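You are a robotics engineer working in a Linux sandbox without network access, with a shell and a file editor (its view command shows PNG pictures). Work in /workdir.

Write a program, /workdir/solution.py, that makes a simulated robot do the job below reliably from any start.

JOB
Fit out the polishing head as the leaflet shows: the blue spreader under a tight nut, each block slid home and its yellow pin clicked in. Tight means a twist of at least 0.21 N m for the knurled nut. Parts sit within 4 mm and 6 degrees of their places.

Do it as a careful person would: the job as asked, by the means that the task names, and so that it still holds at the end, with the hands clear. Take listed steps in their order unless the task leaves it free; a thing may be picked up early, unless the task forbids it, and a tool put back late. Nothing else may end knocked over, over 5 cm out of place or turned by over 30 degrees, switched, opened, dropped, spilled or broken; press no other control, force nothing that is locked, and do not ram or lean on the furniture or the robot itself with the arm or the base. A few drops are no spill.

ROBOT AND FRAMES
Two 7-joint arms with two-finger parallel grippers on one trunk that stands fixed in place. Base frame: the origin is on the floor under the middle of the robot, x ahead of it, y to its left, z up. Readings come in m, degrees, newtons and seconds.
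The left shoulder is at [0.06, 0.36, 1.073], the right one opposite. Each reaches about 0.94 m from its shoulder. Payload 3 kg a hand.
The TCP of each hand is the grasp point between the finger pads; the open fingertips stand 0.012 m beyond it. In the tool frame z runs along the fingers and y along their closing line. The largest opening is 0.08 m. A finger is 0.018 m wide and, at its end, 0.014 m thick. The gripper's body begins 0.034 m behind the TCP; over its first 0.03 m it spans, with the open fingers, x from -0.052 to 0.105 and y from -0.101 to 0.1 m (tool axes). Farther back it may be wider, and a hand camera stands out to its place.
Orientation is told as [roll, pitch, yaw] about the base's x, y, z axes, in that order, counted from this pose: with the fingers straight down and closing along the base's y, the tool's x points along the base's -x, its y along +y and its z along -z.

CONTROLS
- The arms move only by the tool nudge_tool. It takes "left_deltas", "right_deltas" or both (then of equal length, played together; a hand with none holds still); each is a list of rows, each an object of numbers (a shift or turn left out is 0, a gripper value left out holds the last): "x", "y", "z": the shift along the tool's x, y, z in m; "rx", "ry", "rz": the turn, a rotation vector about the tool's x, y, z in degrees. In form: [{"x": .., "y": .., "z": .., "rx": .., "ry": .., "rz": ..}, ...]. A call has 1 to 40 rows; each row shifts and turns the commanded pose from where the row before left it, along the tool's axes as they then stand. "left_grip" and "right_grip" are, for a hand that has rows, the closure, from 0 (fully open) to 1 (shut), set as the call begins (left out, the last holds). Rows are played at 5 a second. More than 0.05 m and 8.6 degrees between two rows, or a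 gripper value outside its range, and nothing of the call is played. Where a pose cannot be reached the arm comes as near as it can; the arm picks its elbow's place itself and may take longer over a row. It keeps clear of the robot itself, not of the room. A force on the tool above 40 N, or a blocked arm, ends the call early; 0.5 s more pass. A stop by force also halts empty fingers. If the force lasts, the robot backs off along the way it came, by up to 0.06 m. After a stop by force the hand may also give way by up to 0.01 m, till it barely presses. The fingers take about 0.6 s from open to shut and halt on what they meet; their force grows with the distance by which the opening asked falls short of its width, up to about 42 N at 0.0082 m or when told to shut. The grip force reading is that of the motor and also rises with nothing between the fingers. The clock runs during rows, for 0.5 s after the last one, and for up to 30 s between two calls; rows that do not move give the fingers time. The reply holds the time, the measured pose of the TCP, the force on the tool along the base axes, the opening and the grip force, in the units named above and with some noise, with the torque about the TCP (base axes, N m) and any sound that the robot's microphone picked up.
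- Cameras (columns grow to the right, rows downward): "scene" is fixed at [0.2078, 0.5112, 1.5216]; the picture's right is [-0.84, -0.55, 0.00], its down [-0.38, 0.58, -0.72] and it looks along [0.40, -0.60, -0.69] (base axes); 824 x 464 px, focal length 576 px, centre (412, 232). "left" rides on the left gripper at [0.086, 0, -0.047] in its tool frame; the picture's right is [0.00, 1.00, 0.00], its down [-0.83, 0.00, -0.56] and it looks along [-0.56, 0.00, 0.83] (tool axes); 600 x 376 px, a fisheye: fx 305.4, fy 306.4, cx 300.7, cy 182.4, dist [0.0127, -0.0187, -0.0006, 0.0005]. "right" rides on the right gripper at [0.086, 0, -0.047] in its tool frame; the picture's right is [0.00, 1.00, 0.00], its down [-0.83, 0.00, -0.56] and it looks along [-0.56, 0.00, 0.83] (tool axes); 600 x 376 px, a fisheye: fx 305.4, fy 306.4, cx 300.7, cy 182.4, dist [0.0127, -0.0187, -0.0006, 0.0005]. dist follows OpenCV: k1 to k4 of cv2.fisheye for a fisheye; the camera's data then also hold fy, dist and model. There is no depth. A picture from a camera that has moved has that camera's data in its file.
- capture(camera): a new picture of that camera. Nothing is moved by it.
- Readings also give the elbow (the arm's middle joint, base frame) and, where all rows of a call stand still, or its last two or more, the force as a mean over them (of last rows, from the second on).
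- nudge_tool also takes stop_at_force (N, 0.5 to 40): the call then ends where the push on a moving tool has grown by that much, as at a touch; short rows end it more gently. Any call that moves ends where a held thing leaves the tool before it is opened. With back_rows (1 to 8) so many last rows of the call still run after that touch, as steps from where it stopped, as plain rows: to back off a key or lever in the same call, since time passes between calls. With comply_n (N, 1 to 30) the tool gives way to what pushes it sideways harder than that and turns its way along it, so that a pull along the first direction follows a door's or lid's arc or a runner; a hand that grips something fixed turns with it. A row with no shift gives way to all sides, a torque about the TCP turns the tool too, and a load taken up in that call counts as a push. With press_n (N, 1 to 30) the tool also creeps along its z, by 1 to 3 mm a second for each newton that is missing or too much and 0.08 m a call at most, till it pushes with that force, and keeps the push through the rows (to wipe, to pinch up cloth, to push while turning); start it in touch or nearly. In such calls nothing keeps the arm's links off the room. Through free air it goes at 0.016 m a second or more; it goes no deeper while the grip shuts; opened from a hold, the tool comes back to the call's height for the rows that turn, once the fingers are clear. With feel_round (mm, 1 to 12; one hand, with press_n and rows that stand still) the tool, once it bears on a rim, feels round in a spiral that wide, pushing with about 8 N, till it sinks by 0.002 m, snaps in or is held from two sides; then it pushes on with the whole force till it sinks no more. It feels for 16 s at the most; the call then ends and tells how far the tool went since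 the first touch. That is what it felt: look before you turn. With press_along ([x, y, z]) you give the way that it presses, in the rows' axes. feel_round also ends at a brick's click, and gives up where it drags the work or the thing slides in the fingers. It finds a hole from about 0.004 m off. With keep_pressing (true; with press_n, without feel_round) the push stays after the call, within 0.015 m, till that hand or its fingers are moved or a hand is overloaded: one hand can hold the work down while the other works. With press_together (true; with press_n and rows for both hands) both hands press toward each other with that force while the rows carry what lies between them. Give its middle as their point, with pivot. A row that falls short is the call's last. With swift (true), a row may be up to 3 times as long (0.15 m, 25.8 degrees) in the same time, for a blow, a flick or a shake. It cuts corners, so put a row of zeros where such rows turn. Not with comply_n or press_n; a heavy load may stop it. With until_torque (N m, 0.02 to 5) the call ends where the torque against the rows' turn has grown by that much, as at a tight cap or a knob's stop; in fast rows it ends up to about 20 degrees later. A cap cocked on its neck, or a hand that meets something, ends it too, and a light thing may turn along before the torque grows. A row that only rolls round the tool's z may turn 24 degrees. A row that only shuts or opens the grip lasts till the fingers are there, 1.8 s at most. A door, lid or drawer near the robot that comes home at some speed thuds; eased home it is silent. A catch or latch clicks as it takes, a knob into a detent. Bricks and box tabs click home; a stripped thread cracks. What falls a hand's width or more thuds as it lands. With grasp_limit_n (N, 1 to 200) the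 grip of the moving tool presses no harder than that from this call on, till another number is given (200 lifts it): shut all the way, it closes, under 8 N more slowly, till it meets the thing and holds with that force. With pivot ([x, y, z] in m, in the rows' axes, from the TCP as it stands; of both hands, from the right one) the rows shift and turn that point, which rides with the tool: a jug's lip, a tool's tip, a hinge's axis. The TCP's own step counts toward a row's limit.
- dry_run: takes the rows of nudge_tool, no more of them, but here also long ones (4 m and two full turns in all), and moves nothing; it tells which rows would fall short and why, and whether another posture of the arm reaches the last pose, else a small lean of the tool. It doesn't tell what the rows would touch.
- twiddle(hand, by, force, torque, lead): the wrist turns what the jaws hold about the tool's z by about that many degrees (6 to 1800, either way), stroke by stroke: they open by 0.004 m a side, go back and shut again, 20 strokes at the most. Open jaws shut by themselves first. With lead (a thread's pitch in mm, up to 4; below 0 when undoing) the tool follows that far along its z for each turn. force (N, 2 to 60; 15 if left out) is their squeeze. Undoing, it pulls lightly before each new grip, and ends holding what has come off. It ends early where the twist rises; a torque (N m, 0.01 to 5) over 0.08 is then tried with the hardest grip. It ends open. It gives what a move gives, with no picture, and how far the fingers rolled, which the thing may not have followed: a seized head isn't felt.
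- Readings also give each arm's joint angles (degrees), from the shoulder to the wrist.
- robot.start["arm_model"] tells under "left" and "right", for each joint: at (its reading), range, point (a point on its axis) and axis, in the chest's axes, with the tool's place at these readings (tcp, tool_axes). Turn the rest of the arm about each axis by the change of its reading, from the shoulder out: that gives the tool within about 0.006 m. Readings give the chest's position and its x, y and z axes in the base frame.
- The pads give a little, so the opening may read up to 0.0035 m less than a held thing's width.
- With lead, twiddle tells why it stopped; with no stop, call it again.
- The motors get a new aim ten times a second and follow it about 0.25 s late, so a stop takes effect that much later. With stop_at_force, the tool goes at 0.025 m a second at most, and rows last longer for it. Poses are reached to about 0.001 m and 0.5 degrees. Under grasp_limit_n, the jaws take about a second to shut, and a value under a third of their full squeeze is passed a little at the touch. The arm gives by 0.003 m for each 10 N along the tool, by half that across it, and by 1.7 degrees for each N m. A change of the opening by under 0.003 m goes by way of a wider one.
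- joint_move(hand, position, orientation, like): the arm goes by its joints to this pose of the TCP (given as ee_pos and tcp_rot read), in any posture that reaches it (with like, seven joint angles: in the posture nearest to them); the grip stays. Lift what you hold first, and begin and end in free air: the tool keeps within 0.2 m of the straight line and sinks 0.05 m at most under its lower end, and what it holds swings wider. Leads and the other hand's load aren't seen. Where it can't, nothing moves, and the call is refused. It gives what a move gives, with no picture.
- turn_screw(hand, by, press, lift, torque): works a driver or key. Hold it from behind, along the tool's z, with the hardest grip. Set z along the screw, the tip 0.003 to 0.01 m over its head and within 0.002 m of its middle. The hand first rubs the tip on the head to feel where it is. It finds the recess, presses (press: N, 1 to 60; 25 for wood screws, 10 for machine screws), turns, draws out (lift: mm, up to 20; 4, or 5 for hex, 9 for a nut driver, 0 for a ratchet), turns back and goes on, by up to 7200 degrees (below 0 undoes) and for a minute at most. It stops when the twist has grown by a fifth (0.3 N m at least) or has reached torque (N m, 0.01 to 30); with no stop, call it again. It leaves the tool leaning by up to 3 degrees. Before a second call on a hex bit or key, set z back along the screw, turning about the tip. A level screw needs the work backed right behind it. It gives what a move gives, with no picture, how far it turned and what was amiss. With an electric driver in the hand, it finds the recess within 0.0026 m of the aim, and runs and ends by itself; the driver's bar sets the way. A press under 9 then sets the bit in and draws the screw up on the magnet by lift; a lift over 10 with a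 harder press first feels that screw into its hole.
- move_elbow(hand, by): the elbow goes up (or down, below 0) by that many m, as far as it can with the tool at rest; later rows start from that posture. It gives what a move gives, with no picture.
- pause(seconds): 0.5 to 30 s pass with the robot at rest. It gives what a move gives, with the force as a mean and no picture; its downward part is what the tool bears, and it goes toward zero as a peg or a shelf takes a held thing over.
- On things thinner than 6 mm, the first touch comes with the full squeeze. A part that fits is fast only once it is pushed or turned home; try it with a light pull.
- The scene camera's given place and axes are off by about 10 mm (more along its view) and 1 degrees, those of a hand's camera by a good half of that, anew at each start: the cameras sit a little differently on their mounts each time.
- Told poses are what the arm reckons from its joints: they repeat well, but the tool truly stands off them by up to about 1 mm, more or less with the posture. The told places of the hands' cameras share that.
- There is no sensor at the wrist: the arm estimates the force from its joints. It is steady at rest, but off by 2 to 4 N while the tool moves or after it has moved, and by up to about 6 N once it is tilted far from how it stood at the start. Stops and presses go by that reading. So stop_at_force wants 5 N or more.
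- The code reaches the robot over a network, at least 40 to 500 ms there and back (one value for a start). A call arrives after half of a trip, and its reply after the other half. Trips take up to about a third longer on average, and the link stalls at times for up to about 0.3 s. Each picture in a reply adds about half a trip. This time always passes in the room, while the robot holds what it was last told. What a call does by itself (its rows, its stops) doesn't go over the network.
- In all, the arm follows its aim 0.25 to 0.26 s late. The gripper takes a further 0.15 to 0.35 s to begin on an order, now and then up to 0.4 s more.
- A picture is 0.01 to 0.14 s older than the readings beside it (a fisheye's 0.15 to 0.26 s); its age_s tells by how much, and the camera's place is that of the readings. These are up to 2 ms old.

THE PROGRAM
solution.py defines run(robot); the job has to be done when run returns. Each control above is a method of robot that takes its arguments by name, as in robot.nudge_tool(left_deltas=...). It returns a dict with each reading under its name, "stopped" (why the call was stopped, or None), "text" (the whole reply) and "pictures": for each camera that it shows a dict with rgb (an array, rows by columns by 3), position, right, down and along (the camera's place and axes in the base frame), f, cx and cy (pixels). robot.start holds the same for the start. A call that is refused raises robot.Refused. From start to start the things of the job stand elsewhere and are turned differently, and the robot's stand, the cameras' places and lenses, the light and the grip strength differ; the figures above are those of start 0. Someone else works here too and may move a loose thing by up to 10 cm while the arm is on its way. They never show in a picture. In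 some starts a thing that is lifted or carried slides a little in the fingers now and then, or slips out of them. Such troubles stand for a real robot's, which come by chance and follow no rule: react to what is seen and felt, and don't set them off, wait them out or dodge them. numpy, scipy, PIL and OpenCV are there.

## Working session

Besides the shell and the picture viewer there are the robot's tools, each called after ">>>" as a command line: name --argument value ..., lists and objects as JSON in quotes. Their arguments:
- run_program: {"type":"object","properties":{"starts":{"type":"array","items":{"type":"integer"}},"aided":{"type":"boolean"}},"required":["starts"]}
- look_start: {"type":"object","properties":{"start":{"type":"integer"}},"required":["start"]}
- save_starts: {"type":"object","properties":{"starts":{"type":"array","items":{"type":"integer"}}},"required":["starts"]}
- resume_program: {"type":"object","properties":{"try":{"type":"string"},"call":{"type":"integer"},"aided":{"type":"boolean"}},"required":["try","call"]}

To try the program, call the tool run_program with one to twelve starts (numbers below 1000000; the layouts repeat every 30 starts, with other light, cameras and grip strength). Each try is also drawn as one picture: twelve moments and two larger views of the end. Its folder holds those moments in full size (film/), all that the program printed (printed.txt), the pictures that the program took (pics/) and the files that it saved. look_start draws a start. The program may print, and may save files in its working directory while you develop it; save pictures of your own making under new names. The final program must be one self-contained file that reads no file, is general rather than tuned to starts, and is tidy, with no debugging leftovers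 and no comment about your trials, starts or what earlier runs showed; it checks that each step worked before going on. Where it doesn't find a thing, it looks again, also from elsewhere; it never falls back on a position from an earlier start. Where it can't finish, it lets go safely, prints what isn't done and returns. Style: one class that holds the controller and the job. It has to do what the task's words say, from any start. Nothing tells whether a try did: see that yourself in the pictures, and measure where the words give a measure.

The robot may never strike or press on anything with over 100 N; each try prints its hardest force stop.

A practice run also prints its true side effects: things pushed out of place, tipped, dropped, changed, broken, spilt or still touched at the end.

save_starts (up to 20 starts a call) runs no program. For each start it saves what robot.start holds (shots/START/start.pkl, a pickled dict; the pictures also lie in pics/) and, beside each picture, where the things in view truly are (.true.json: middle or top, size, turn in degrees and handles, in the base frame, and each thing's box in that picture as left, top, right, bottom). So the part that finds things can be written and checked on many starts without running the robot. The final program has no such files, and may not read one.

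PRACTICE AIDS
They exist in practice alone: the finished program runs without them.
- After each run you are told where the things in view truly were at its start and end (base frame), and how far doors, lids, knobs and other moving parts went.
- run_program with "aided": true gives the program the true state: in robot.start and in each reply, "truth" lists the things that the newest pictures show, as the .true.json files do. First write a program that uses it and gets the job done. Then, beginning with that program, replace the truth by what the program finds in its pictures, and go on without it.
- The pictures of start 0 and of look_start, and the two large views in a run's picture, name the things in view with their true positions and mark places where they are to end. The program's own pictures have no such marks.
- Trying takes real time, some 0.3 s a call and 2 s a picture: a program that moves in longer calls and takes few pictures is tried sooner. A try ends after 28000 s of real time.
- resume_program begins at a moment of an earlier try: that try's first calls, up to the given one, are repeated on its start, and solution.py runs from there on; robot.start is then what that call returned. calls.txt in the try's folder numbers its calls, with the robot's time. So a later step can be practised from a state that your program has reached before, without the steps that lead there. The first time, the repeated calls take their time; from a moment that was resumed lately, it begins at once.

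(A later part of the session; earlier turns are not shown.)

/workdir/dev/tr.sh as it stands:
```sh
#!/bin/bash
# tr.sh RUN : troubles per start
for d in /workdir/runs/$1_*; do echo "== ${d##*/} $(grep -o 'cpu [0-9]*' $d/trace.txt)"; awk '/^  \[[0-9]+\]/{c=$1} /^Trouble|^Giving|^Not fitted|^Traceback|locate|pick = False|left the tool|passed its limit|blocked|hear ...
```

View /workdir/v/a.png

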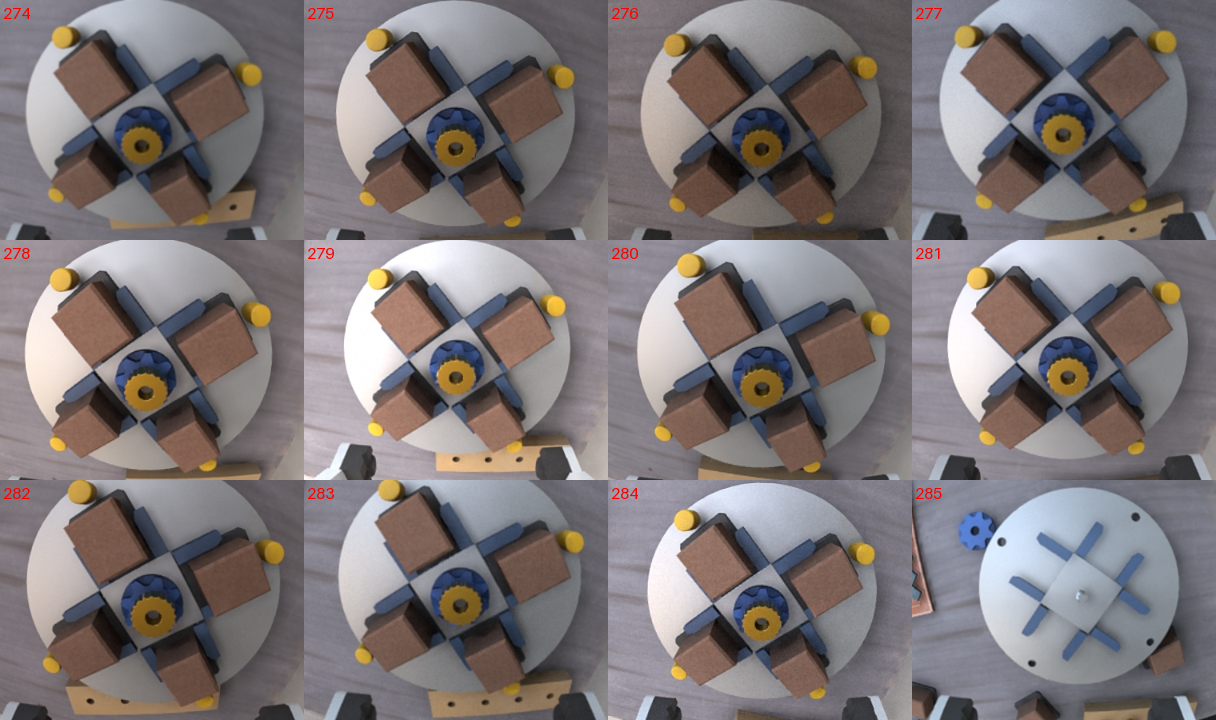

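>>> run_program --starts '[286,287,288,289,290,291,292,293,294,295,296,315]' --aided false

```text
start 286: the program ran to its end; ended at 816 s after 445 calls; force stops 0; side effects: none; picture: runs/027_start286/film.png
truly, at the start (base frame, m): water spreader middle [0.729, -0.004, 0.724], turned 68.0 degrees; abrasive block middle [0.696, -0.118, 0.738], turned 74.0 degrees; abrasive block middle [0.642, -0.019, 0.738], turned 145.0 degrees; abrasive block middle [0.606, 0.105, 0.738], turned -31.0 degrees; abrasive block middle [0.711, 0.178, 0.738], turned 46.0 degrees; knurled nut middle [0.862, -0.125, 0.728], turned 170.0 degrees; locking pin middle [0.608, -0.149, 0.747], turned -84.0 degrees; locking pin middle [0.612, -0.188, 0.747], turned -84.0 degrees; locking pin middle [0.617, -0.228, 0.747], turned -84.0 degrees; locking pin middle [0.621, -0.268, 0.747], turned -84.0 degrees; pin rack middle [0.615, -0.208, 0.731], turned -84.0 degrees
truly, at the end (base frame, m): water spreader middle [0.796, -0.225, 0.773], turned 90.0 degrees; abrasive block middle [0.754, -0.184, 0.782], turned -45.0 degrees; abrasive block middle [0.836, -0.185, 0.782], turned 45.0 degrees; abrasive block middle [0.835, -0.266, 0.782], turned 135.0 degrees; abrasive block middle [0.755, -0.266, 0.782], turned 45.0 degrees; knurled nut middle [0.795, -0.225, 0.786], turned 73.0 degrees; locking pin middle [0.861, -0.159, 0.769], turned 91.0 degrees; locking pin middle [0.862, -0.291, 0.769], turned -1.0 degrees; locking pin middle [0.729, -0.159, 0.769], turned -171.0 degrees; locking pin middle [0.728, -0.292, 0.769], turned -41.0 degrees; pin rack middle [0.615, -0.208, 0.731], turned -84.0 degrees

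start 287: the program ran to its end; ended at 563 s after 344 calls; force stops 0; side effects: none; picture: runs/027_start287/film.png
truly, at the start (base frame, m): water spreader middle [0.658, 0.093, 0.724], turned 141.0 degrees; abrasive block middle [0.41, 0.302, 0.738], turned -1.0 degrees; abrasive block middle [0.405, 0.171, 0.738], turned -17.0 degrees; abrasive block middle [0.547, 0.273, 0.738], turned -85.0 degrees; abrasive block middle [0.523, 0.18, 0.738], turned 161.0 degrees; knurled nut middle [0.45, 0.071, 0.728], turned -146.0 degrees; locking pin middle [0.411, -0.064, 0.747], turned -85.0 degrees; locking pin middle [0.415, -0.103, 0.747], turned -85.0 degrees; locking pin middle [0.419, -0.143, 0.747], turned -85.0 degrees; locking pin middle [0.422, -0.183, 0.747], turned -85.0 degrees; laid stone strip middle [0.666, 0.254, 0.728], turned -46.0 degrees; laid stone strip middle [0.655, 0.307, 0.728], turned 44.0 degrees; laid stone strip middle [0.679, 0.306, 0.728], turned 44.0 degrees; laid stone strip middle [0.69, 0.253, 0.728], turned -46.0 degrees; laid stone strip middle [0.653, 0.202, 0.728], turned 44.0 degrees; laid stone strip middle [0.703, 0.306, 0.728], turned 44.0 degrees
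truly, at the end (base frame, m): water spreader middle [0.595, -0.026, 0.773], turned -135.0 degrees; abrasive block middle [0.555, 0.016, 0.782], turned -45.0 degrees; abrasive block middle [0.554, -0.066, 0.782], turned 45.0 degrees; abrasive block middle [0.635, -0.066, 0.782], turned 135.0 degrees; abrasive block middle [0.636, 0.015, 0.782], turned 45.0 degrees; knurled nut middle [0.595, -0.025, 0.786], turned -61.0 degrees; locking pin middle [0.661, 0.042, 0.769], turned 91.0 degrees; locking pin middle [0.661, -0.092, 0.769], turned 1.0 degrees; locking pin middle [0.529, -0.092, 0.769], turned -60.0 degrees; locking pin middle [0.529, 0.041, 0.769], turned -170.0 degrees; pin rack middle [0.417, -0.123, 0.731], turned -85.0 degrees; broken stone strip middle [0.633, 0.578, 0.724], turned -28.0 degrees; broken stone strip middle [0.661, 0.672, 0.724], turned -98.0 degrees

start 288: the program ran to its end; ended at 678 s after 338 calls; force stops 0; side effects: none; picture: runs/027_start288/film.png
truly, at the start (base frame, m): water spreader middle [0.586, 0.124, 0.724], turned 72.0 degrees; abrasive block middle [0.581, 0.039, 0.738], turned 25.0 degrees; abrasive block middle [0.493, 0.143, 0.738], turned 115.0 degrees; abrasive block middle [0.618, 0.204, 0.738], turned 127.0 degrees; abrasive block middle [0.584, 0.329, 0.738], turned 112.0 degrees; knurled nut middle [0.739, 0.072, 0.728], turned -6.0 degrees; locking pin middle [0.56, -0.086, 0.747], turned -97.0 degrees; locking pin middle [0.555, -0.125, 0.747], turned -97.0 degrees; locking pin middle [0.55, -0.165, 0.747], turned -97.0 degrees; locking pin middle [0.545, -0.205, 0.747], turned -97.0 degrees; pin rack middle [0.553, -0.145, 0.731], turned -97.0 degrees; laid stone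 strip middle [0.758, 0.362, 0.728], turned 44.0 degrees; laid stone strip middle [0.768, 0.309, 0.728], turned -46.0 degrees; laid stone strip middle [0.755, 0.257, 0.728], turned 44.0 degrees; laid stone strip middle [0.781, 0.362, 0.728], turned 44.0 degrees; laid stone strip middle [0.771, 0.414, 0.728], turned -46.0 degrees
truly, at the end (base frame, m): water spreader middle [0.695, -0.076, 0.773], turned 45.0 degrees; abrasive block middle [0.736, -0.034, 0.782], turned -135.0 degrees; abrasive block middle [0.736, -0.116, 0.782], turned 135.0 degrees; abrasive block middle [0.654, -0.035, 0.782], turned 135.0 degrees; abrasive block middle [0.654, -0.115, 0.782], turned -135.0 degrees; knurled nut middle [0.695, -0.075, 0.786], turned 105.0 degrees; locking pin middle [0.762, -0.009, 0.769], turned 97.0 degrees; locking pin middle [0.761, -0.142, 0.769], turned 6.0 degrees; locking pin middle [0.628, -0.009, 0.769], turned -175.0 degrees; locking pin middle [0.628, -0.142, 0.769], turned -68.0 degrees; pin rack middle [0.553, -0.145, 0.731], turned -97.0 degrees

start 289: the program ran to its end; ended at 654 s after 329 calls; force stops 0; side effects: none; picture: runs/027_start289/film.png
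truly, at the start (base frame, m): water spreader middle [0.727, 0.183, 0.724], turned 138.0 degrees; abrasive block middle [0.617, -0.059, 0.738], turned -170.0 degrees; abrasive block middle [0.688, 0.073, 0.738], turned -9.0 degrees; abrasive block middle [0.589, 0.145, 0.738], turned 6.0 degrees; abrasive block middle [0.742, 0.299, 0.738], turned 136.0 degrees; knurled nut middle [0.606, 0.018, 0.728], turned 22.0 degrees; locking pin middle [0.592, -0.158, 0.747], turned -92.0 degrees; locking pin middle [0.59, -0.198, 0.747], turned -92.0 degrees; locking pin middle [0.589, -0.237, 0.747], turned -92.0 degrees; locking pin middle [0.587, -0.277, 0.747], turned -92.0 degrees; pin rack middle [0.59, -0.218, 0.731], turned -92.0 degrees; laid stone strip middle [0.858, 0.312, 0.728], turned 44.0 degrees; laid stone strip middle [0.868, 0.259, 0.728], turned -46.0 degrees; laid stone strip middle [0.855, 0.207, 0.728], turned 44.0 degrees; laid stone strip middle [0.871, 0.364, 0.728], turned -46.0 degrees; laid stone strip middle [0.881, 0.312, 0.728], turned 44.0 degrees
truly, at the end (base frame, m): water spreader middle [0.794, -0.126, 0.773], turned 46.0 degrees; abrasive block middle [0.835, -0.084, 0.782], turned 45.0 degrees; abrasive block middle [0.898, -0.003, 0.744], turned -109.0 degrees; abrasive block middle [0.907, -0.235, 0.744], turned 140.0 degrees; abrasive block middle [0.836, -0.165, 0.782], turned -45.0 degrees; knurled nut middle [0.795, -0.125, 0.786], turned -174.0 degrees; locking pin middle [0.592, -0.158, 0.747], turned -92.0 degrees; locking pin middle [0.59, -0.198, 0.747], turned -92.0 degrees; locking pin middle [0.589, -0.237, 0.747], turned -92.0 degrees; locking pin middle [0.587, -0.277, 0.747], turned -92.0 degrees; pin rack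 middle [0.59, -0.218, 0.731], turned -92.0 degrees

start 290: the program ran to its end; ended at 673 s after 394 calls; force stops 0; side effects: none; picture: runs/027_start290/film.png
truly, at the start (base frame, m): water spreader middle [0.65, 0.118, 0.724], turned -2.0 degrees; abrasive block middle [0.721, -0.167, 0.738], turned -168.0 degrees; abrasive block middle [0.61, 0.194, 0.738], turned 114.0 degrees; abrasive block middle [0.78, 0.107, 0.738], turned 2.0 degrees; abrasive block middle [0.739, 0.236, 0.738], turned 1.0 degrees; knurled nut middle [0.634, 0.342, 0.728], turned 73.0 degrees; locking pin middle [0.612, -0.028, 0.747], turned -88.0 degrees; locking pin middle [0.613, -0.068, 0.747], turned -88.0 degrees; locking pin middle [0.615, -0.108, 0.747], turned -88.0 degrees; locking pin middle [0.616, -0.148, 0.747], turned -88.0 degrees; pin rack middle [0.614, -0.088, 0.731], turned -88.0 degrees
truly, at the end (base frame, m): water spreader middle [0.796, -0.025, 0.773], turned 90.0 degrees; abrasive block middle [0.835, -0.066, 0.782], turned 135.0 degrees; abrasive block middle [0.755, 0.016, 0.782], turned 135.0 degrees; abrasive block middle [0.755, -0.066, 0.782], turned 45.0 degrees; abrasive block middle [0.836, 0.016, 0.782], turned -135.0 degrees; knurled nut middle [0.795, -0.025, 0.786], turned -127.0 degrees; locking pin middle [0.729, -0.092, 0.769], turned -64.0 degrees; locking pin middle [0.729, 0.041, 0.769], turned -92.0 degrees; locking pin middle [0.861, 0.042, 0.769], turned -109.0 degrees; locking pin middle [0.862, -0.092, 0.77], turned 38.0 degrees

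start 291: the program ran to its end; ended at 629 s after 372 calls; force stops 0; side effects: none; picture: runs/027_start291/film.png
truly, at the start (base frame, m): water spreader middle [0.741, 0.032, 0.724], turned 96.0 degrees; abrasive block middle [0.691, -0.227, 0.738], turned 97.0 degrees; abrasive block middle [0.638, -0.034, 0.738], turned 111.0 degrees; abrasive block middle [0.621, 0.101, 0.738], turned -17.0 degrees; abrasive block middle [0.689, 0.201, 0.738], turned 68.0 degrees; knurled nut middle [0.735, 0.114, 0.728], turned 142.0 degrees; locking pin middle [0.599, -0.149, 0.747], turned -97.0 degrees; locking pin middle [0.594, -0.189, 0.747], turned -97.0 degrees; locking pin middle [0.59, -0.228, 0.747], turned -97.0 degrees; locking pin middle [0.585, -0.268, 0.747], turned -97.0 degrees; pin rack middle [0.592, -0.208, 0.731], turned -97.0 degrees
truly, at the end (base frame, m): water spreader middle [0.796, -0.125, 0.773], turned -45.0 degrees; abrasive block middle [0.755, -0.084, 0.782], turned 135.0 degrees; abrasive block middle [0.835, -0.084, 0.782], turned -135.0 degrees; abrasive block middle [0.836, -0.165, 0.782], turned -45.0 degrees; abrasive block middle [0.754, -0.166, 0.782], turned -135.0 degrees; knurled nut middle [0.795, -0.125, 0.786], turned -65.0 degrees; locking pin middle [0.862, -0.058, 0.77], turned 90.0 degrees; locking pin middle [0.728, -0.059, 0.769], turned -173.0 degrees; locking pin middle [0.729, -0.191, 0.769], turned -60.0 degrees; locking pin middle [0.861, -0.192, 0.769], turned 7.0 degrees; pin rack middle [0.592, -0.208, 0.731], turned -97.0 degrees

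start 292: the program ran to its end; ended at 573 s after 352 calls; force stops 0; side effects: none; picture: runs/027_start292/film.png
truly, at the start (base frame, m): water spreader middle [0.573, -0.219, 0.724], turned 82.0 degrees; abrasive block middle [0.534, 0.358, 0.738], turned 120.0 degrees; abrasive block middle [0.515, -0.003, 0.738], turned -95.0 degrees; abrasive block middle [0.513, 0.133, 0.738], turned -167.0 degrees; abrasive block middle [0.672, 0.05, 0.738], turned 7.0 degrees; knurled nut middle [0.603, 0.253, 0.728], turned 148.0 degrees; locking pin middle [0.443, -0.117, 0.747], turned -86.0 degrees; locking pin middle [0.446, -0.157, 0.747], turned -86.0 degrees; locking pin middle [0.449, -0.197, 0.747], turned -86.0 degrees; locking pin middle [0.451, -0.237, 0.747], turned -86.0 degrees; pin rack middle [0.447, -0.177, 0.731], turned -86.0 degrees
truly, at the end (base frame, m): water spreader middle [0.646, -0.075, 0.773], turned 90.0 degrees; abrasive block middle [0.604, -0.034, 0.782], turned 135.0 degrees; abrasive block middle [0.685, -0.116, 0.782], turned -45.0 degrees; abrasive block middle [0.686, -0.035, 0.782], turned 45.0 degrees; abrasive block middle [0.605, -0.116, 0.782], turned 45.0 degrees; knurled nut middle [0.645, -0.075, 0.786], turned -144.0 degrees; locking pin middle [0.712, -0.008, 0.769], turned -120.0 degrees; locking pin middle [0.711, -0.141, 0.769], turned 8.0 degrees; locking pin middle [0.579, -0.009, 0.769], turned -172.0 degrees; locking pin middle [0.579, -0.142, 0.769], turned -61.0 degrees; pin rack middle [0.448, -0.177, 0.731], turned -86.0 degrees

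start 293: the program ran to its end; ended at 681 s after 358 calls; force stops 0; side effects: none; picture: runs/027_start293/film.png
truly, at the start (base frame, m): water spreader middle [0.771, 0.295, 0.724], turned -33.0 degrees; abrasive block middle [0.613, 0.012, 0.738], turned 17.0 degrees; abrasive block middle [0.598, 0.234, 0.738], turned -16.0 degrees; abrasive block middle [0.724, 0.146, 0.738], turned 82.0 degrees; abrasive block middle [0.688, 0.299, 0.738], turned 46.0 degrees; knurled nut middle [0.704, 0.217, 0.728], turned 144.0 degrees; locking pin middle [0.623, -0.1, 0.747], turned -96.0 degrees; locking pin middle [0.619, -0.14, 0.747], turned -96.0 degrees; locking pin middle [0.615, -0.18, 0.747], turned -96.0 degrees; locking pin middle [0.611, -0.22, 0.747], turned -96.0 degrees; pin rack middle [0.617, -0.16, 0.731], turned -96.0 degrees; laid stone strip middle [0.855, 0.257, 0.728], turned 44.0 degrees; laid stone strip middle [0.858, 0.362, 0.728], turned 44.0 degrees; laid stone strip middle [0.868, 0.309, 0.728], turned -46.0 degrees; laid stone strip middle [0.881, 0.362, 0.728], turned 44.0 degrees; laid stone strip middle [0.879, 0.257, 0.728], turned 44.0 degrees
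truly, at the end (base frame, m): water spreader middle [0.794, -0.075, 0.773], turned 180.0 degrees; abrasive block middle [0.835, -0.116, 0.782], turned 135.0 degrees; abrasive block middle [0.836, -0.034, 0.782], turned 45.0 degrees; abrasive block middle [0.754, -0.115, 0.782], turned -135.0 degrees; abrasive block middle [0.754, -0.035, 0.782], turned 135.0 degrees; knurled nut middle [0.795, -0.075, 0.786], turned -69.0 degrees; locking pin middle [0.862, -0.008, 0.77], turned 90.0 degrees; locking pin middle [0.729, -0.009, 0.769], turned -173.0 degrees; locking pin middle [0.728, -0.142, 0.769], turned -67.0 degrees; locking pin middle [0.861, -0.141, 0.77], turned 15.0 degrees; pin rack middle [0.617, -0.16, 0.731], turned -96.0 degrees

start 294: the program ran to its end; ended at 575 s after 345 calls; force stops 0; side effects: none; picture: runs/027_start294/film.png
truly, at the start (base frame, m): water spreader middle [0.734, 0.004, 0.724], turned -130.0 degrees; abrasive block middle [0.531, -0.014, 0.738], turned 44.0 degrees; abrasive block middle [0.612, 0.092, 0.738], turned -91.0 degrees; abrasive block middle [0.508, 0.204, 0.738], turned 22.0 degrees; abrasive block middle [0.591, 0.201, 0.738], turned -73.0 degrees; knurled nut middle [0.618, 0.021, 0.728], turned -84.0 degrees; locking pin middle [0.575, -0.1, 0.747], turned -80.0 degrees; locking pin middle [0.582, -0.139, 0.747], turned -80.0 degrees; locking pin middle [0.589, -0.179, 0.747], turned -80.0 degrees; locking pin middle [0.596, -0.218, 0.747], turned -80.0 degrees; pin rack middle [0.586, -0.159, 0.731], turned -80.0 degrees; laid stone strip middle [0.755, 0.207, 0.728], turned 44.0 degrees; laid stone strip middle [0.753, 0.102, 0.728], turned 44.0 degrees; laid stone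 strip middle [0.766, 0.154, 0.728], turned -46.0 degrees; laid stone strip middle [0.779, 0.206, 0.728], turned 44.0 degrees; laid stone strip middle [0.777, 0.101, 0.728], turned 44.0 degrees
truly, at the end (base frame, m): water spreader middle [0.695, -0.126, 0.773], turned 1.0 degrees; abrasive block middle [0.736, -0.085, 0.782], turned -135.0 degrees; abrasive block middle [0.655, -0.084, 0.782], turned 135.0 degrees; abrasive block middle [0.736, -0.166, 0.782], turned 135.0 degrees; abrasive block middle [0.655, -0.166, 0.782], turned -135.0 degrees; knurled nut middle [0.695, -0.125, 0.786], turned -179.0 degrees; locking pin middle [0.762, -0.192, 0.769], turned 75.0 degrees; locking pin middle [0.629, -0.192, 0.769], turned -55.0 degrees; locking pin middle [0.628, -0.059, 0.769], turned -146.0 degrees; locking pin middle [0.762, -0.058, 0.769], turned 93.0 degrees; pin rack middle [0.586, -0.159, 0.731], turned -80.0 degrees

start 295: the program ran to its end; ended at 698 s after 374 calls; force stops 0; side effects: none; picture: runs/027_start295/film.png
truly, at the start (base frame, m): water spreader middle [0.635, 0.215, 0.724], turned 163.0 degrees; abrasive block middle [0.732, 0.03, 0.738], turned 107.0 degrees; abrasive block middle [0.605, 0.086, 0.738], turned -94.0 degrees; abrasive block middle [0.679, 0.296, 0.738], turned 10.0 degrees; abrasive block middle [0.763, 0.183, 0.738], turned -132.0 degrees; knurled nut middle [0.67, 0.143, 0.728], turned 52.0 degrees; locking pin middle [0.675, -0.135, 0.747], turned -112.0 degrees; locking pin middle [0.66, -0.172, 0.747], turned -112.0 degrees; locking pin middle [0.645, -0.209, 0.747], turned -112.0 degrees; locking pin middle [0.63, -0.246, 0.747], turned -112.0 degrees; pin rack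 middle [0.652, -0.19, 0.731], turned -112.0 degrees; laid stone strip middle [0.855, 0.207, 0.728], turned 44.0 degrees; laid stone strip middle [0.858, 0.312, 0.728], turned 44.0 degrees; laid stone strip middle [0.868, 0.259, 0.728], turned -46.0 degrees; laid stone strip middle [0.866, 0.154, 0.728], turned -46.0 degrees; laid stone strip middle [0.879, 0.206, 0.728], turned 44.0 degrees
truly, at the end (base frame, m): water spreader middle [0.795, -0.125, 0.773], turned 90.0 degrees; abrasive block middle [0.835, -0.166, 0.782], turned -45.0 degrees; abrasive block middle [0.835, -0.084, 0.782], turned 45.0 degrees; abrasive block middle [0.755, -0.084, 0.782], turned 135.0 degrees; abrasive block middle [0.755, -0.166, 0.782], turned -135.0 degrees; knurled nut middle [0.795, -0.125, 0.786], turned -147.0 degrees; locking pin middle [0.728, -0.192, 0.769], turned -78.0 degrees; locking pin middle [0.729, -0.059, 0.769], turned -179.0 degrees; locking pin middle [0.861, -0.192, 0.769], turned 3.0 degrees; locking pin middle [0.861, -0.059, 0.77], turned 92.0 degrees; pin rack middle [0.652, -0.19, 0.731], turned -112.0 degrees

start 296: the program ran to its end; ended at 704 s after 391 calls; force stops 0; side effects: none; picture: runs/027_start296/film.png
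truly, at the start (base frame, m): water spreader middle [0.72, 0.291, 0.724], turned 34.0 degrees; abrasive block middle [0.608, -0.049, 0.738], turned -61.0 degrees; abrasive block middle [0.608, 0.063, 0.738], turned -35.0 degrees; abrasive block middle [0.624, 0.197, 0.738], turned -62.0 degrees; abrasive block middle [0.693, 0.117, 0.738], turned -175.0 degrees; knurled nut middle [0.825, -0.002, 0.728], turned 166.0 degrees; locking pin middle [0.59, -0.128, 0.747], turned -89.0 degrees; locking pin middle [0.591, -0.168, 0.747], turned -89.0 degrees; locking pin middle [0.591, -0.208, 0.747], turned -89.0 degrees; locking pin middle [0.592, -0.248, 0.747], turned -89.0 degrees; pin rack middle [0.591, -0.188, 0.731], turned -89.0 degrees; laid stone strip middle [0.855, 0.207, 0.728], turned 44.0 degrees; laid stone strip middle [0.853, 0.102, 0.728], turned 44.0 degrees; laid stone strip middle [0.866, 0.154, 0.728], turned -46.0 degrees
truly, at the end (base frame, m): water spreader middle [0.796, -0.125, 0.773], turned -46.0 degrees; abrasive block middle [0.836, -0.165, 0.782], turned -45.0 degrees; abrasive block middle [0.836, -0.085, 0.782], turned -135.0 degrees; abrasive block middle [0.755, -0.166, 0.782], turned 45.0 degrees; abrasive block middle [0.755, -0.084, 0.782], turned -45.0 degrees; knurled nut middle [0.795, -0.125, 0.786], turned -40.0 degrees; locking pin middle [0.861, -0.059, 0.77], turned 90.0 degrees; locking pin middle [0.728, -0.059, 0.769], turned -176.0 degrees; locking pin middle [0.728, -0.192, 0.769], turned -61.0 degrees; locking pin middle [0.862, -0.192, 0.769], turned 5.0 degrees; pin rack middle [0.591, -0.188, 0.731], turned -89.0 degrees

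start 315: the program ran to its end; ended at 573 s after 345 calls; force stops 0; side effects: none; picture: runs/027_start315/film.png
truly, at the start (base frame, m): water spreader middle [0.535, 0.029, 0.724], turned -124.0 degrees; abrasive block middle [0.347, -0.166, 0.738], turned -75.0 degrees; abrasive block middle [0.327, 0.198, 0.738], turned 69.0 degrees; abrasive block middle [0.247, 0.249, 0.738], turned 114.0 degrees; abrasive block middle [0.28, 0.014, 0.738], turned 24.0 degrees; knurled nut middle [0.355, 0.285, 0.728], turned 37.0 degrees; locking pin middle [0.255, -0.075, 0.747], turned -99.0 degrees; locking pin middle [0.249, -0.114, 0.747], turned -99.0 degrees; locking pin middle [0.242, -0.154, 0.747], turned -99.0 degrees; locking pin middle [0.236, -0.193, 0.747], turned -99.0 degrees; laid stone strip middle [0.635, 0.202, 0.728], turned -46.0 degrees; laid stone strip middle [0.659, 0.201, 0.728], turned -46.0 degrees; laid stone strip middle [0.611, 0.202, 0.728], turned -46.0 degrees; leaflet middle [0.734, -0.134, 0.853], turned -93.0 degrees; laid stone strip middle [0.682, 0.201, 0.728], turned -46.0 degrees; laid stone strip middle [0.646, 0.149, 0.728], turned 44.0 degrees
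truly, at the end (base frame, m): water spreader middle [0.445, -0.075, 0.773], turned -90.0 degrees; abrasive block middle [0.405, -0.116, 0.782], turned -135.0 degrees; abrasive block middle [0.485, -0.034, 0.782], turned -135.0 degrees; abrasive block middle [0.486, -0.116, 0.782], turned 135.0 degrees; abrasive block middle [0.405, -0.034, 0.782], turned -45.0 degrees; knurled nut middle [0.445, -0.075, 0.786], turned -170.0 degrees; locking pin middle [0.511, -0.141, 0.769], turned -27.0 degrees; locking pin middle [0.511, -0.009, 0.769], turned -165.0 degrees; locking pin middle [0.378, -0.008, 0.769], turned 166.0 degrees; locking pin middle [0.378, -0.141, 0.77], turned -90.0 degrees; broken stone strip middle [0.483, 0.529, 0.724], turned -28.0 degrees; nail brush middle [0.595, 0.555, 0.737], turned -98.0 degrees; laid stone strip middle [0.521, 0.415, 0.728], turned -46.0 degrees; pin rack middle [0.245, -0.134, 0.731], turned -100.0 degrees; laid stone strip middle [0.544, 0.414, 0.728], turned -46.0 degrees; laid stone strip middle [0.568, 0.414, 0.728], turned -46.0 degrees
```

```bash
cd /workdir/dev; ./tr.sh 027 | tail -60; wc -l part1.py part2.py
```

```text
== 027_start286 cpu 26
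    [195] STOP:stopped in row 13 (right hand): the held thing left the tool; the commanded pose is now the measured one {'heard': 
    [195] Trouble: the right arm was stopped: stopped in row 13 (right hand): the held thing left the tool; the commanded pose is now the me
    [210]     locate <block@[0.6643 0.0162 0.7201] y6.2 t0 s0.96>
    [267] < pick = False
    [281]     locate <block@[0.7509 0.2695 0.7201] y50.8 t0 s0.96>
    [317]     locate <block@[ 0.6161 -0.0048  0.7201] y-0.5 t0 s0.95>
== 027_start287 cpu 11
== 027_start288 cpu 11
== 027_start289 cpu 41
    [169] Trouble: the block is not in its place
    [182]     locate <block@[0.9582 0.0372 0.7202] y33.8 t0 s0.20>
    [190]     locate <block@[ 0.8958 -0.0221  0.7447] y71.2 t103 s0.94>
    [252] Trouble: the block is not in its place
    [263]     locate <block@[ 0.8934 -0.2235  0.7488] y320.9 t103 s0.65>
    [301]     locate <block@[ 0.5965 -0.0045  0.7202] y-0.0 t0 s0.90>
    [327] Trouble: no block could be found and brought to its place
    [329] Not fitted: 2 x block, 4 x pin
== 027_start290 cpu 14
    [162] < pick = False
== 027_start291 cpu 12
== 027_start292 cpu 11
== 027_start293 cpu 12
    [88] < pick = False
== 027_start294 cpu 13
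    [65] < pick = False
== 027_start295 cpu 12
== 027_start296 cpu 15
== 027_start315 cpu 13
    [42] < pick = False
  666 part1.py
  963 part2.py
 1629 total
```

```bash
cd /workdir/dev; cat w.sh; cat tr.sh; ls ../runs | grep 027; cat ../runs/027_start289/printed.txt | tail -40
```

```text
#!/bin/bash
# w.sh RUN START from to : trace window by call number
awk -v a=$3 -v b=$4 '/^  \[[0-9]+\]/{c=substr($1,2)+0} c>=a&&c<=b' /workdir/runs/$1_start$2/trace.txt | sed -e 's/ e\[[^]]*\]//' -e 's/; the commanded pose[^{]*//' -e 's/(.* hand): the force on the tool changed by as much as was asked/force/' -e 's/stopped in row/row/' -e 's/deltas: //' -e 's/nudge //' -e 's/, / /g' | cut -c1-${5:-220}
#!/bin/bash
# tr.sh RUN : troubles per start
for d in /workdir/runs/$1_*; do echo "== ${d##*/} $(grep -o 'cpu [0-9]*' $d/trace.txt)"; awk '/^  \[[0-9]+\]/{c=$1} /^Trouble|^Giving|^Not fitted|^Traceback|locate|pick = False|left the tool|passed its limit|blocked|heard.: \[?.(thud|crack)/{ if ($0 ~ /^  \[/) {match($0,/STOP:.*/); print "   ",c,substr($0,RSTART,120)} else if ($0 !~ /^!|Error/) print "   ",c,substr($0,1,130)}' $d/trace.txt; done
027_start286
027_start287
027_start288
027_start289
027_start290
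027_start291
027_start292
027_start293
027_start294
027_start295
027_start296
027_start315
```

```bash
cd /workdir/dev; ./w.sh 027 289 135 200 260
```

```text
  [135] pause r {seconds: 0.5} t276.0 [0.688 0.0735 0.8011] [0.0 30.2 172.7] F[-0.4 -0.6 0.9] Tz-0.02 w0.0455 q[29 53 8 84 -56 31 -93]  
  [136] pic#21 right
    measure <block@[0.6883 0.0734 0.7202] y170.7 t0 s0.85>
  [137] r {2} t277.6 [0.6883 0.0737 0.7867] [0.1 30.1 170.6] F[0.2 0.9 0.4] Tz-0.11 w0.0455 q[30 55 8 83 -56 32 -91]  
  [138] r {8 stop_at_force: 7.0} t279.9 [0.6882 0.0735 0.7546] [0.1 30.1 170.7] F[0.0 0.7 0.9] Tz-0.12 w0.0455 q[31 59 6 80 -57 30 -90]  
  [139] pause r {seconds: 0.5} t281.1 [0.6883 0.0733 0.7545] [0.1 30.1 170.6] F[0.0 0.6 0.6] Tz-0.13 w0.0455 q[31 59 6 80 -57 30 -90]  
  [140] pic#22 right
    measure <block@[0.6832 0.0743 0.6988] y262.1 t0 s0.54>
  [141] r {2 stop_at_force: 10.0} t282.7 [0.6835 0.0743 0.7519] [0.1 30.1 170.7] F[-0.1 0.6 0.6] Tz-0.1 w0.0455 q[31 58 6 81 -58 30 -89]  
  [142] r {2 grasp_limit_n: 12.0 grip: 1.0} t285.1 [0.6835 0.0742 0.752] [0.0 30.1 171.1] F[0.1 0.3 0.6] Tz-0.07 w0.0339 q[31 58 6 81 -58 30 -89]  
  [143] r {2 grasp_limit_n: 200.0 grip: 1.0} t286.2 [0.6835 0.0742 0.752] [0.0 30.1 171.1] F[0.0 0.5 0.5] Tz-0.08 w0.0337 q[31 58 6 81 -58 30 -89]  
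  [144] pause r {seconds: 0.5} t287.4 [0.6835 0.0742 0.752] [0.0 30.1 171.1] F[-0.3 0.2 0.5] Tz-0.05 w0.0337 q[31 58 6 81 -58 30 -89]  
  [145] pic#23 right
    sag 0.0137
  [146] r {7} t289.9 [0.6831 0.0743 0.775] [0.0 30.1 171.1] F[-2.4 0.1 0.3] Tz0.01 w0.0337 q[31 55 7 83 -57 31 -90]  
< pick = True
> fit_block <block@[0.6832 0.0743 0.7202] y262 t0 right lean30 off[0.    0.    0.032] turnNone way0 sw0.000 w0.034 cost47 yaws 171>225 seat [ 0.8356 -0.0841  0.7642] t0.0 final=True>
  [147] r {16} t293.8 [0.8641 -0.0554 0.82] [0.0 30.0 -134.9] F[0.4 1.0 -0.9] Tz-0.12 w0.0337 q[-3 78 43 53 -40 34 -197]  
  [148] pause r {seconds: 0.5} t295.0 [0.864 -0.0552 0.8199] [0.0 29.9 -134.9] F[0.5 1.4 -1.3] Tz-0.16 w0.0337 q[-3 78 43 53 -40 34 -197]  
  [149] pic#24 right
    sag 0.0134
  [150] r {3 stop_at_force: 10.0} t296.8 [0.8644 -0.0553 0.8084] [0.0 30.0 -134.9] F[-0.9 2.0 -1.0] Tz-0.18 w0.0337 q[-3 80 43 52 -39 34 -197]  
  [151] r {2 stop_at_force: 10.0} t297.9 [0.8647 -0.0541 0.8082] [0.0 30.0 -134.9] F[-0.5 2.1 -0.6] Tz-0.19 w0.0337 q[-2 80 43 51 -39 34 -197]  
  [152] r {2 stop_at_force: 10.0} t299.0 [0.8654 -0.0548 0.8077] [0.0 29.9 -135.4] F[-1.0 1.2 -0.1] Tz-0.15 w0.0337 q[-2 80 43 51 -39 34 -197]  
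< bring = ([ 0.8648 -0.0549  0.796 ] 224.9628 30.0000)
  [153] r {6 stop_at_force: 6.0} t301.1 [0.8652 -0.0545 0.7959] [0.0 29.9 -135.4] F[-0.3 0.8 0.5] Tz-0.02 w0.0337 q[-2 81 43 50 -39 34 -197] STOP:row 6 force
  [154] r {2 grip: 0.525} t302.6 [0.8652 -0.0544 0.7959] [0.0 29.9 -135.4] F[-0.7 1.0 0.3] Tz-0.04 w0.0376 q[-2 81 43 50 -39 34 -197]  
  [155] r {2 grip: 1.0} t304.4 [0.8652 -0.0544 0.7959] [0.0 29.9 -135.4] F[-0.8 0.8 0.2] Tz-0.04 w0.0 q[-2 81 43 50 -39 34 -197]  
  [156] r {18 stop_at_force: 14.0} t308.7 [0.8307 -0.0886 0.7955] [0.1 30.0 -134.9] F[-0.4 1.1 0.6] Tz-0.15 w0.0 q[-11 72 41 71 -43 25 -192]  
  [157] r {2 grip: 0.5} t310.2 [0.8307 -0.0886 0.7955] [0.0 30.0 -135.0] F[-0.6 1.2 0.4] Tz-0.19 w0.04 q[-11 72 41 71 -43 25 -192]  
  [158] r {5} t311.9 [0.8308 -0.0887 0.8361] [0.0 30.0 -135.0] F[1.2 -0.3 -0.1] Tz-0.04 w0.04 q[-12 68 43 74 -42 27 -192]  
  [159] pause r {seconds: 0.5} t313.1 [0.8307 -0.0887 0.8356] [0.0 30.0 -135.0] F[1.1 -0.6 0.0] Tz-0.06 w0.04 q[-12 68 43 74 -42 27 -192]  
  [160] pic#25 right
    measure <seat block [ 0.8357 -0.0843  0.7642] s0.00>
  [161] r {32 grip: 0.0} t320.6 [0.728 -0.1466 0.8895] [-0.1 14.7 17.6] F[-1.0 0.9 0.7] Tz0.06 w0.0801 q[17 48 1 70 0 77 0]  
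  [162] pause r {seconds: 0.5} t321.9 [0.728 -0.1463 0.8894] [-0.1 14.7 17.8] F[-1.1 0.7 0.4] Tz0.07 w0.0801 q[17 48 1 70 0 77 0]  
  [163] pic#26 right
    measure <seat block [ 0.8357 -0.0842  0.7642] s0.00>
  [164] r {19 grip: 0.0} t326.7 [0.7836 -0.1196 0.8913] [-0.2 9.9 107.7] F[-0.1 -0.6 0.3] Tz0.08 w0.0801 q[13 52 11 67 -21 64 -78]  
  [165] pause r {seconds: 0.5} t327.9 [0.7835 -0.1196 0.8911] [-0.2 9.9 107.7] F[-0.3 -0.6 0.3] Tz0.08 w0.0801 q[13 52 11 67 -21 64 -78]  
  [166] pic#27 right
    measure <seat block [ 0.8355 -0.0841  0.7642] s0.00>
  [167] r {13 grip: 0.0} t331.6 [0.7915 -0.125 0.891] [-0.2 8.2 -172.1] F[-0.6 -0.5 0.0] Tz-0.08 w0.0801 q[-2 51 28 76 -29 52 -156]  
  [168] pause r {seconds: 0.5} t332.8 [0.7914 -0.1249 0.8909] [-0.2 8.2 -172.2] F[-0.7 -0.5 0.0] Tz-0.08 w0.0801 q[-2 51 28 76 -29 52 -156]  
  [169] pic#28 right
    measure <seat block [ 0.8355 -0.0839  0.7642] s0.00>
< is_seated = False
Trouble: the block is not in its place
> recover <block@[0.6832 0.0743 0.7202] y262 t0 right lean30 off[0.    0.    0.032] turnNone way0 sw0.000 w0.034 cost47 yaws 171>225 seat [ 0.8356 -0.0841  0.7642] t0.0 final=True>
  [170] r {2 grip: 0.0} t334.3 [0.7914 -0.1249 0.891] [-0.2 8.2 -172.2] F[-0.7 -0.3 0.1] Tz-0.08 w0.0801 q[-2 51 28 76 -29 52 -156]  
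  [171] r {1} t335.2 [0.7914 -0.1249 0.8909] [-0.2 8.2 -172.2] F[-0.6 -0.3 0.0] Tz-0.08 w0.0801 q[-2 51 28 76 -29 52 -156]  
  [172] r {25 grip: 0.0} t341.0 [0.7649 -0.1332 0.9319] [-0.3 5.3 17.6] F[-0.1 -0.1 -0.8] Tz0.05 w0.0801 q[17 47 2 67 -1 71 1]  
  [173] pause r {seconds: 0.5} t342.2 [0.7651 -0.1332 0.9317] [-0.3 5.3 17.6] F[-0.1 -0.7 -1.4] Tz0.03 w0.0801 q[17 47 2 67 -1 71 1]  
  [174] pic#29 right
  [175] r {7 grip: 0.0} t344.9 [0.7924 -0.2324 0.929] [-0.1 -0.1 10.1] F[-0.3 0.4 0.3] Tz0.02 w0.0801 q[10 44 -1 74 0 62 0]  
  [176] pause r {seconds: 0.5} t346.1 [0.7922 -0.232 0.9287] [-0.1 0.0 10.1] F[-0.3 0.4 0.6] Tz0.0 w0.0801 q[10 44 -1 74 0 62 0]  
  [177] pic#30 right
  [178] r {7 grip: 0.0} t348.9 [0.7666 -0.0534 0.9183] [-0.1 -9.9 23.2] F[0.4 0.6 -1.0] Tz0.01 w0.0801 q[21 44 3 78 -3 48 2]  
  [179] pause r {seconds: 0.5} t350.1 [0.7666 -0.0535 0.9183] [-0.1 -9.9 23.2] F[0.3 0.4 -1.0] Tz0.0 w0.0801 q[21 44 3 78 -3 48 2]  
  [180] pic#31 right
> examine block [0.904  0.0145 0.7374]
  [181] r {7} t352.8 [0.7668 -0.0538 0.9206] [-0.1 -9.9 23.2] F[0.0 0.8 -0.9] Tz0.0 w0.0801 q[21 44 3 78 -3 48 2]  
  [182] joint r {} t356.0 [0.3898 -0.3599 1.0531] [0.1 -0.1 0.0] F[-0.2 -0.5 0.1] Tz-0.02 w0.0801 q[0 -39 0 158 0 62 0]  
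    locate <block@[0.9582 0.0372 0.7202] y33.8 t0 s0.20>
  [183] r {13 grip: 0.0} t361.1 [0.6636 -0.1173 0.9318] [0.0 20.1 21.9] F[-1.9 -0.1 -0.2] Tz-0.06 w0.0801 q[15 39 10 80 -6 82 3]  
  [184] pause r {seconds: 0.5} t362.3 [0.6633 -0.1175 0.9316] [0.0 20.0 21.8] F[-2.0 -0.3 -0.4] Tz-0.07 w0.0801 q[15 39 10 80 -6 82 3]  
  [185] pic#32 right
  [186] joint r {} t366.1 [0.3898 -0.3603 1.0534] [0.0 0.0 0.0] F[-0.3 1.1 0.2] Tz-0.02 w0.0801 q[-1 -39 1 158 1 62 -1]  
  [187] l {19 grip: 0.0} t370.6 [0.6947 0.1361 0.9619] [-0.2 20.0 -19.4] F[1.1 1.6 0.0] Tz0.26 w0.0801 q[3 45 25 69 -16 90 8]  
  [188] pause r {seconds: 0.5} t371.8 [0.39 -0.3603 1.0534] [0.0 0.0 0.1] F[-0.3 0.8 0.1] Tz0.06 w0.0801 q[-1 -39 1 157 1 62 -1]  
  [189] pic#33 left
> examine block [ 0.9045 -0.0043  0.7374]
  [190] joint l {} t375.6 [0.3598 0.62 1.0526] [-0.2 0.0 40.7] F[0.9 -0.4 -0.1] Tz0.05 w0.0801 q[-40 -25 -1 147 0 58 0]  
    locate <block@[ 0.8958 -0.0221  0.7447] y71.2 t103 s0.94>
> pick <block@[ 0.6172 -0.0579  0.7202] y9 t0 right lean25 off[0.    0.    0.032] turnNone way0 sw0.000 w0.034 cost86 yaws 9>225 seat [ 0.8356 -0.0841  0.7642] t0.0 final=True>
  [191] r {15 grip: 0.425} t385.4 [0.6179 -0.0579 0.8018] [-0.1 24.9 9.1] F[-1.5 1.0 -0.8] Tz0.19 w0.046 q[17 50 12 82 -2 73 19]  
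  [192] pause r {seconds: 0.5} t386.6 [0.618 -0.058 0.8022] [0.0 24.9 9.1] F[-1.3 0.7 -0.7] Tz0.14 w0.046 q[17 50 12 82 -2 73 19]  
  [193] pic#34 right
    measure <block@[ 0.6176 -0.0583  0.7202] y10.0 t0 s0.98>
  [194] r {2} t388.3 [0.6182 -0.0586 0.7865] [0.1 25.3 9.9] F[-1.8 1.4 -1.4] Tz0.11 w0.046 q[17 52 12 81 -3 72 18]  
  [195] r {8 stop_at_force: 7.0} t390.6 [0.6178 -0.0578 0.7539] [0.0 24.8 9.9] F[-0.3 0.1 -1.0] Tz0.03 w0.046 q[18 56 12 80 -3 69 18]  
  [196] pause r {seconds: 0.5} t391.8 [0.6179 -0.0578 0.7541] [0.0 24.8 9.9] F[-0.3 0.1 -1.0] Tz-0.01 w0.046 q[18 55 12 80 -3 69 18]  
  [197] pic#35 right
    measure <block@[ 0.6177 -0.0582  0.72  ] y9.9 t0 s0.65>
  [198] r {2 stop_at_force: 10.0} t393.4 [0.618 -0.0579 0.752] [0.0 24.8 9.9] F[-0.5 0.7 -1.7] Tz0.04 w0.046 q[18 56 12 80 -3 69 18]  
  [199] r {2 grasp_limit_n: 12.0 grip: 1.0} t395.5 [0.618 -0.0579 0.7521] [0.0 24.8 9.9] F[-0.8 0.7 -1.9] Tz0.04 w0.0339 q[18 56 12 80 -3 69 18]  
  [200] r {2 grasp_limit_n: 200.0 grip: 1.0} t396.7 [0.618 -0.0579 0.7521] [0.0 24.8 9.9] F[-0.5 0.9 -1.9] Tz0.06 w0.0337 q[18 56 12 80 -3 69 18]  
```

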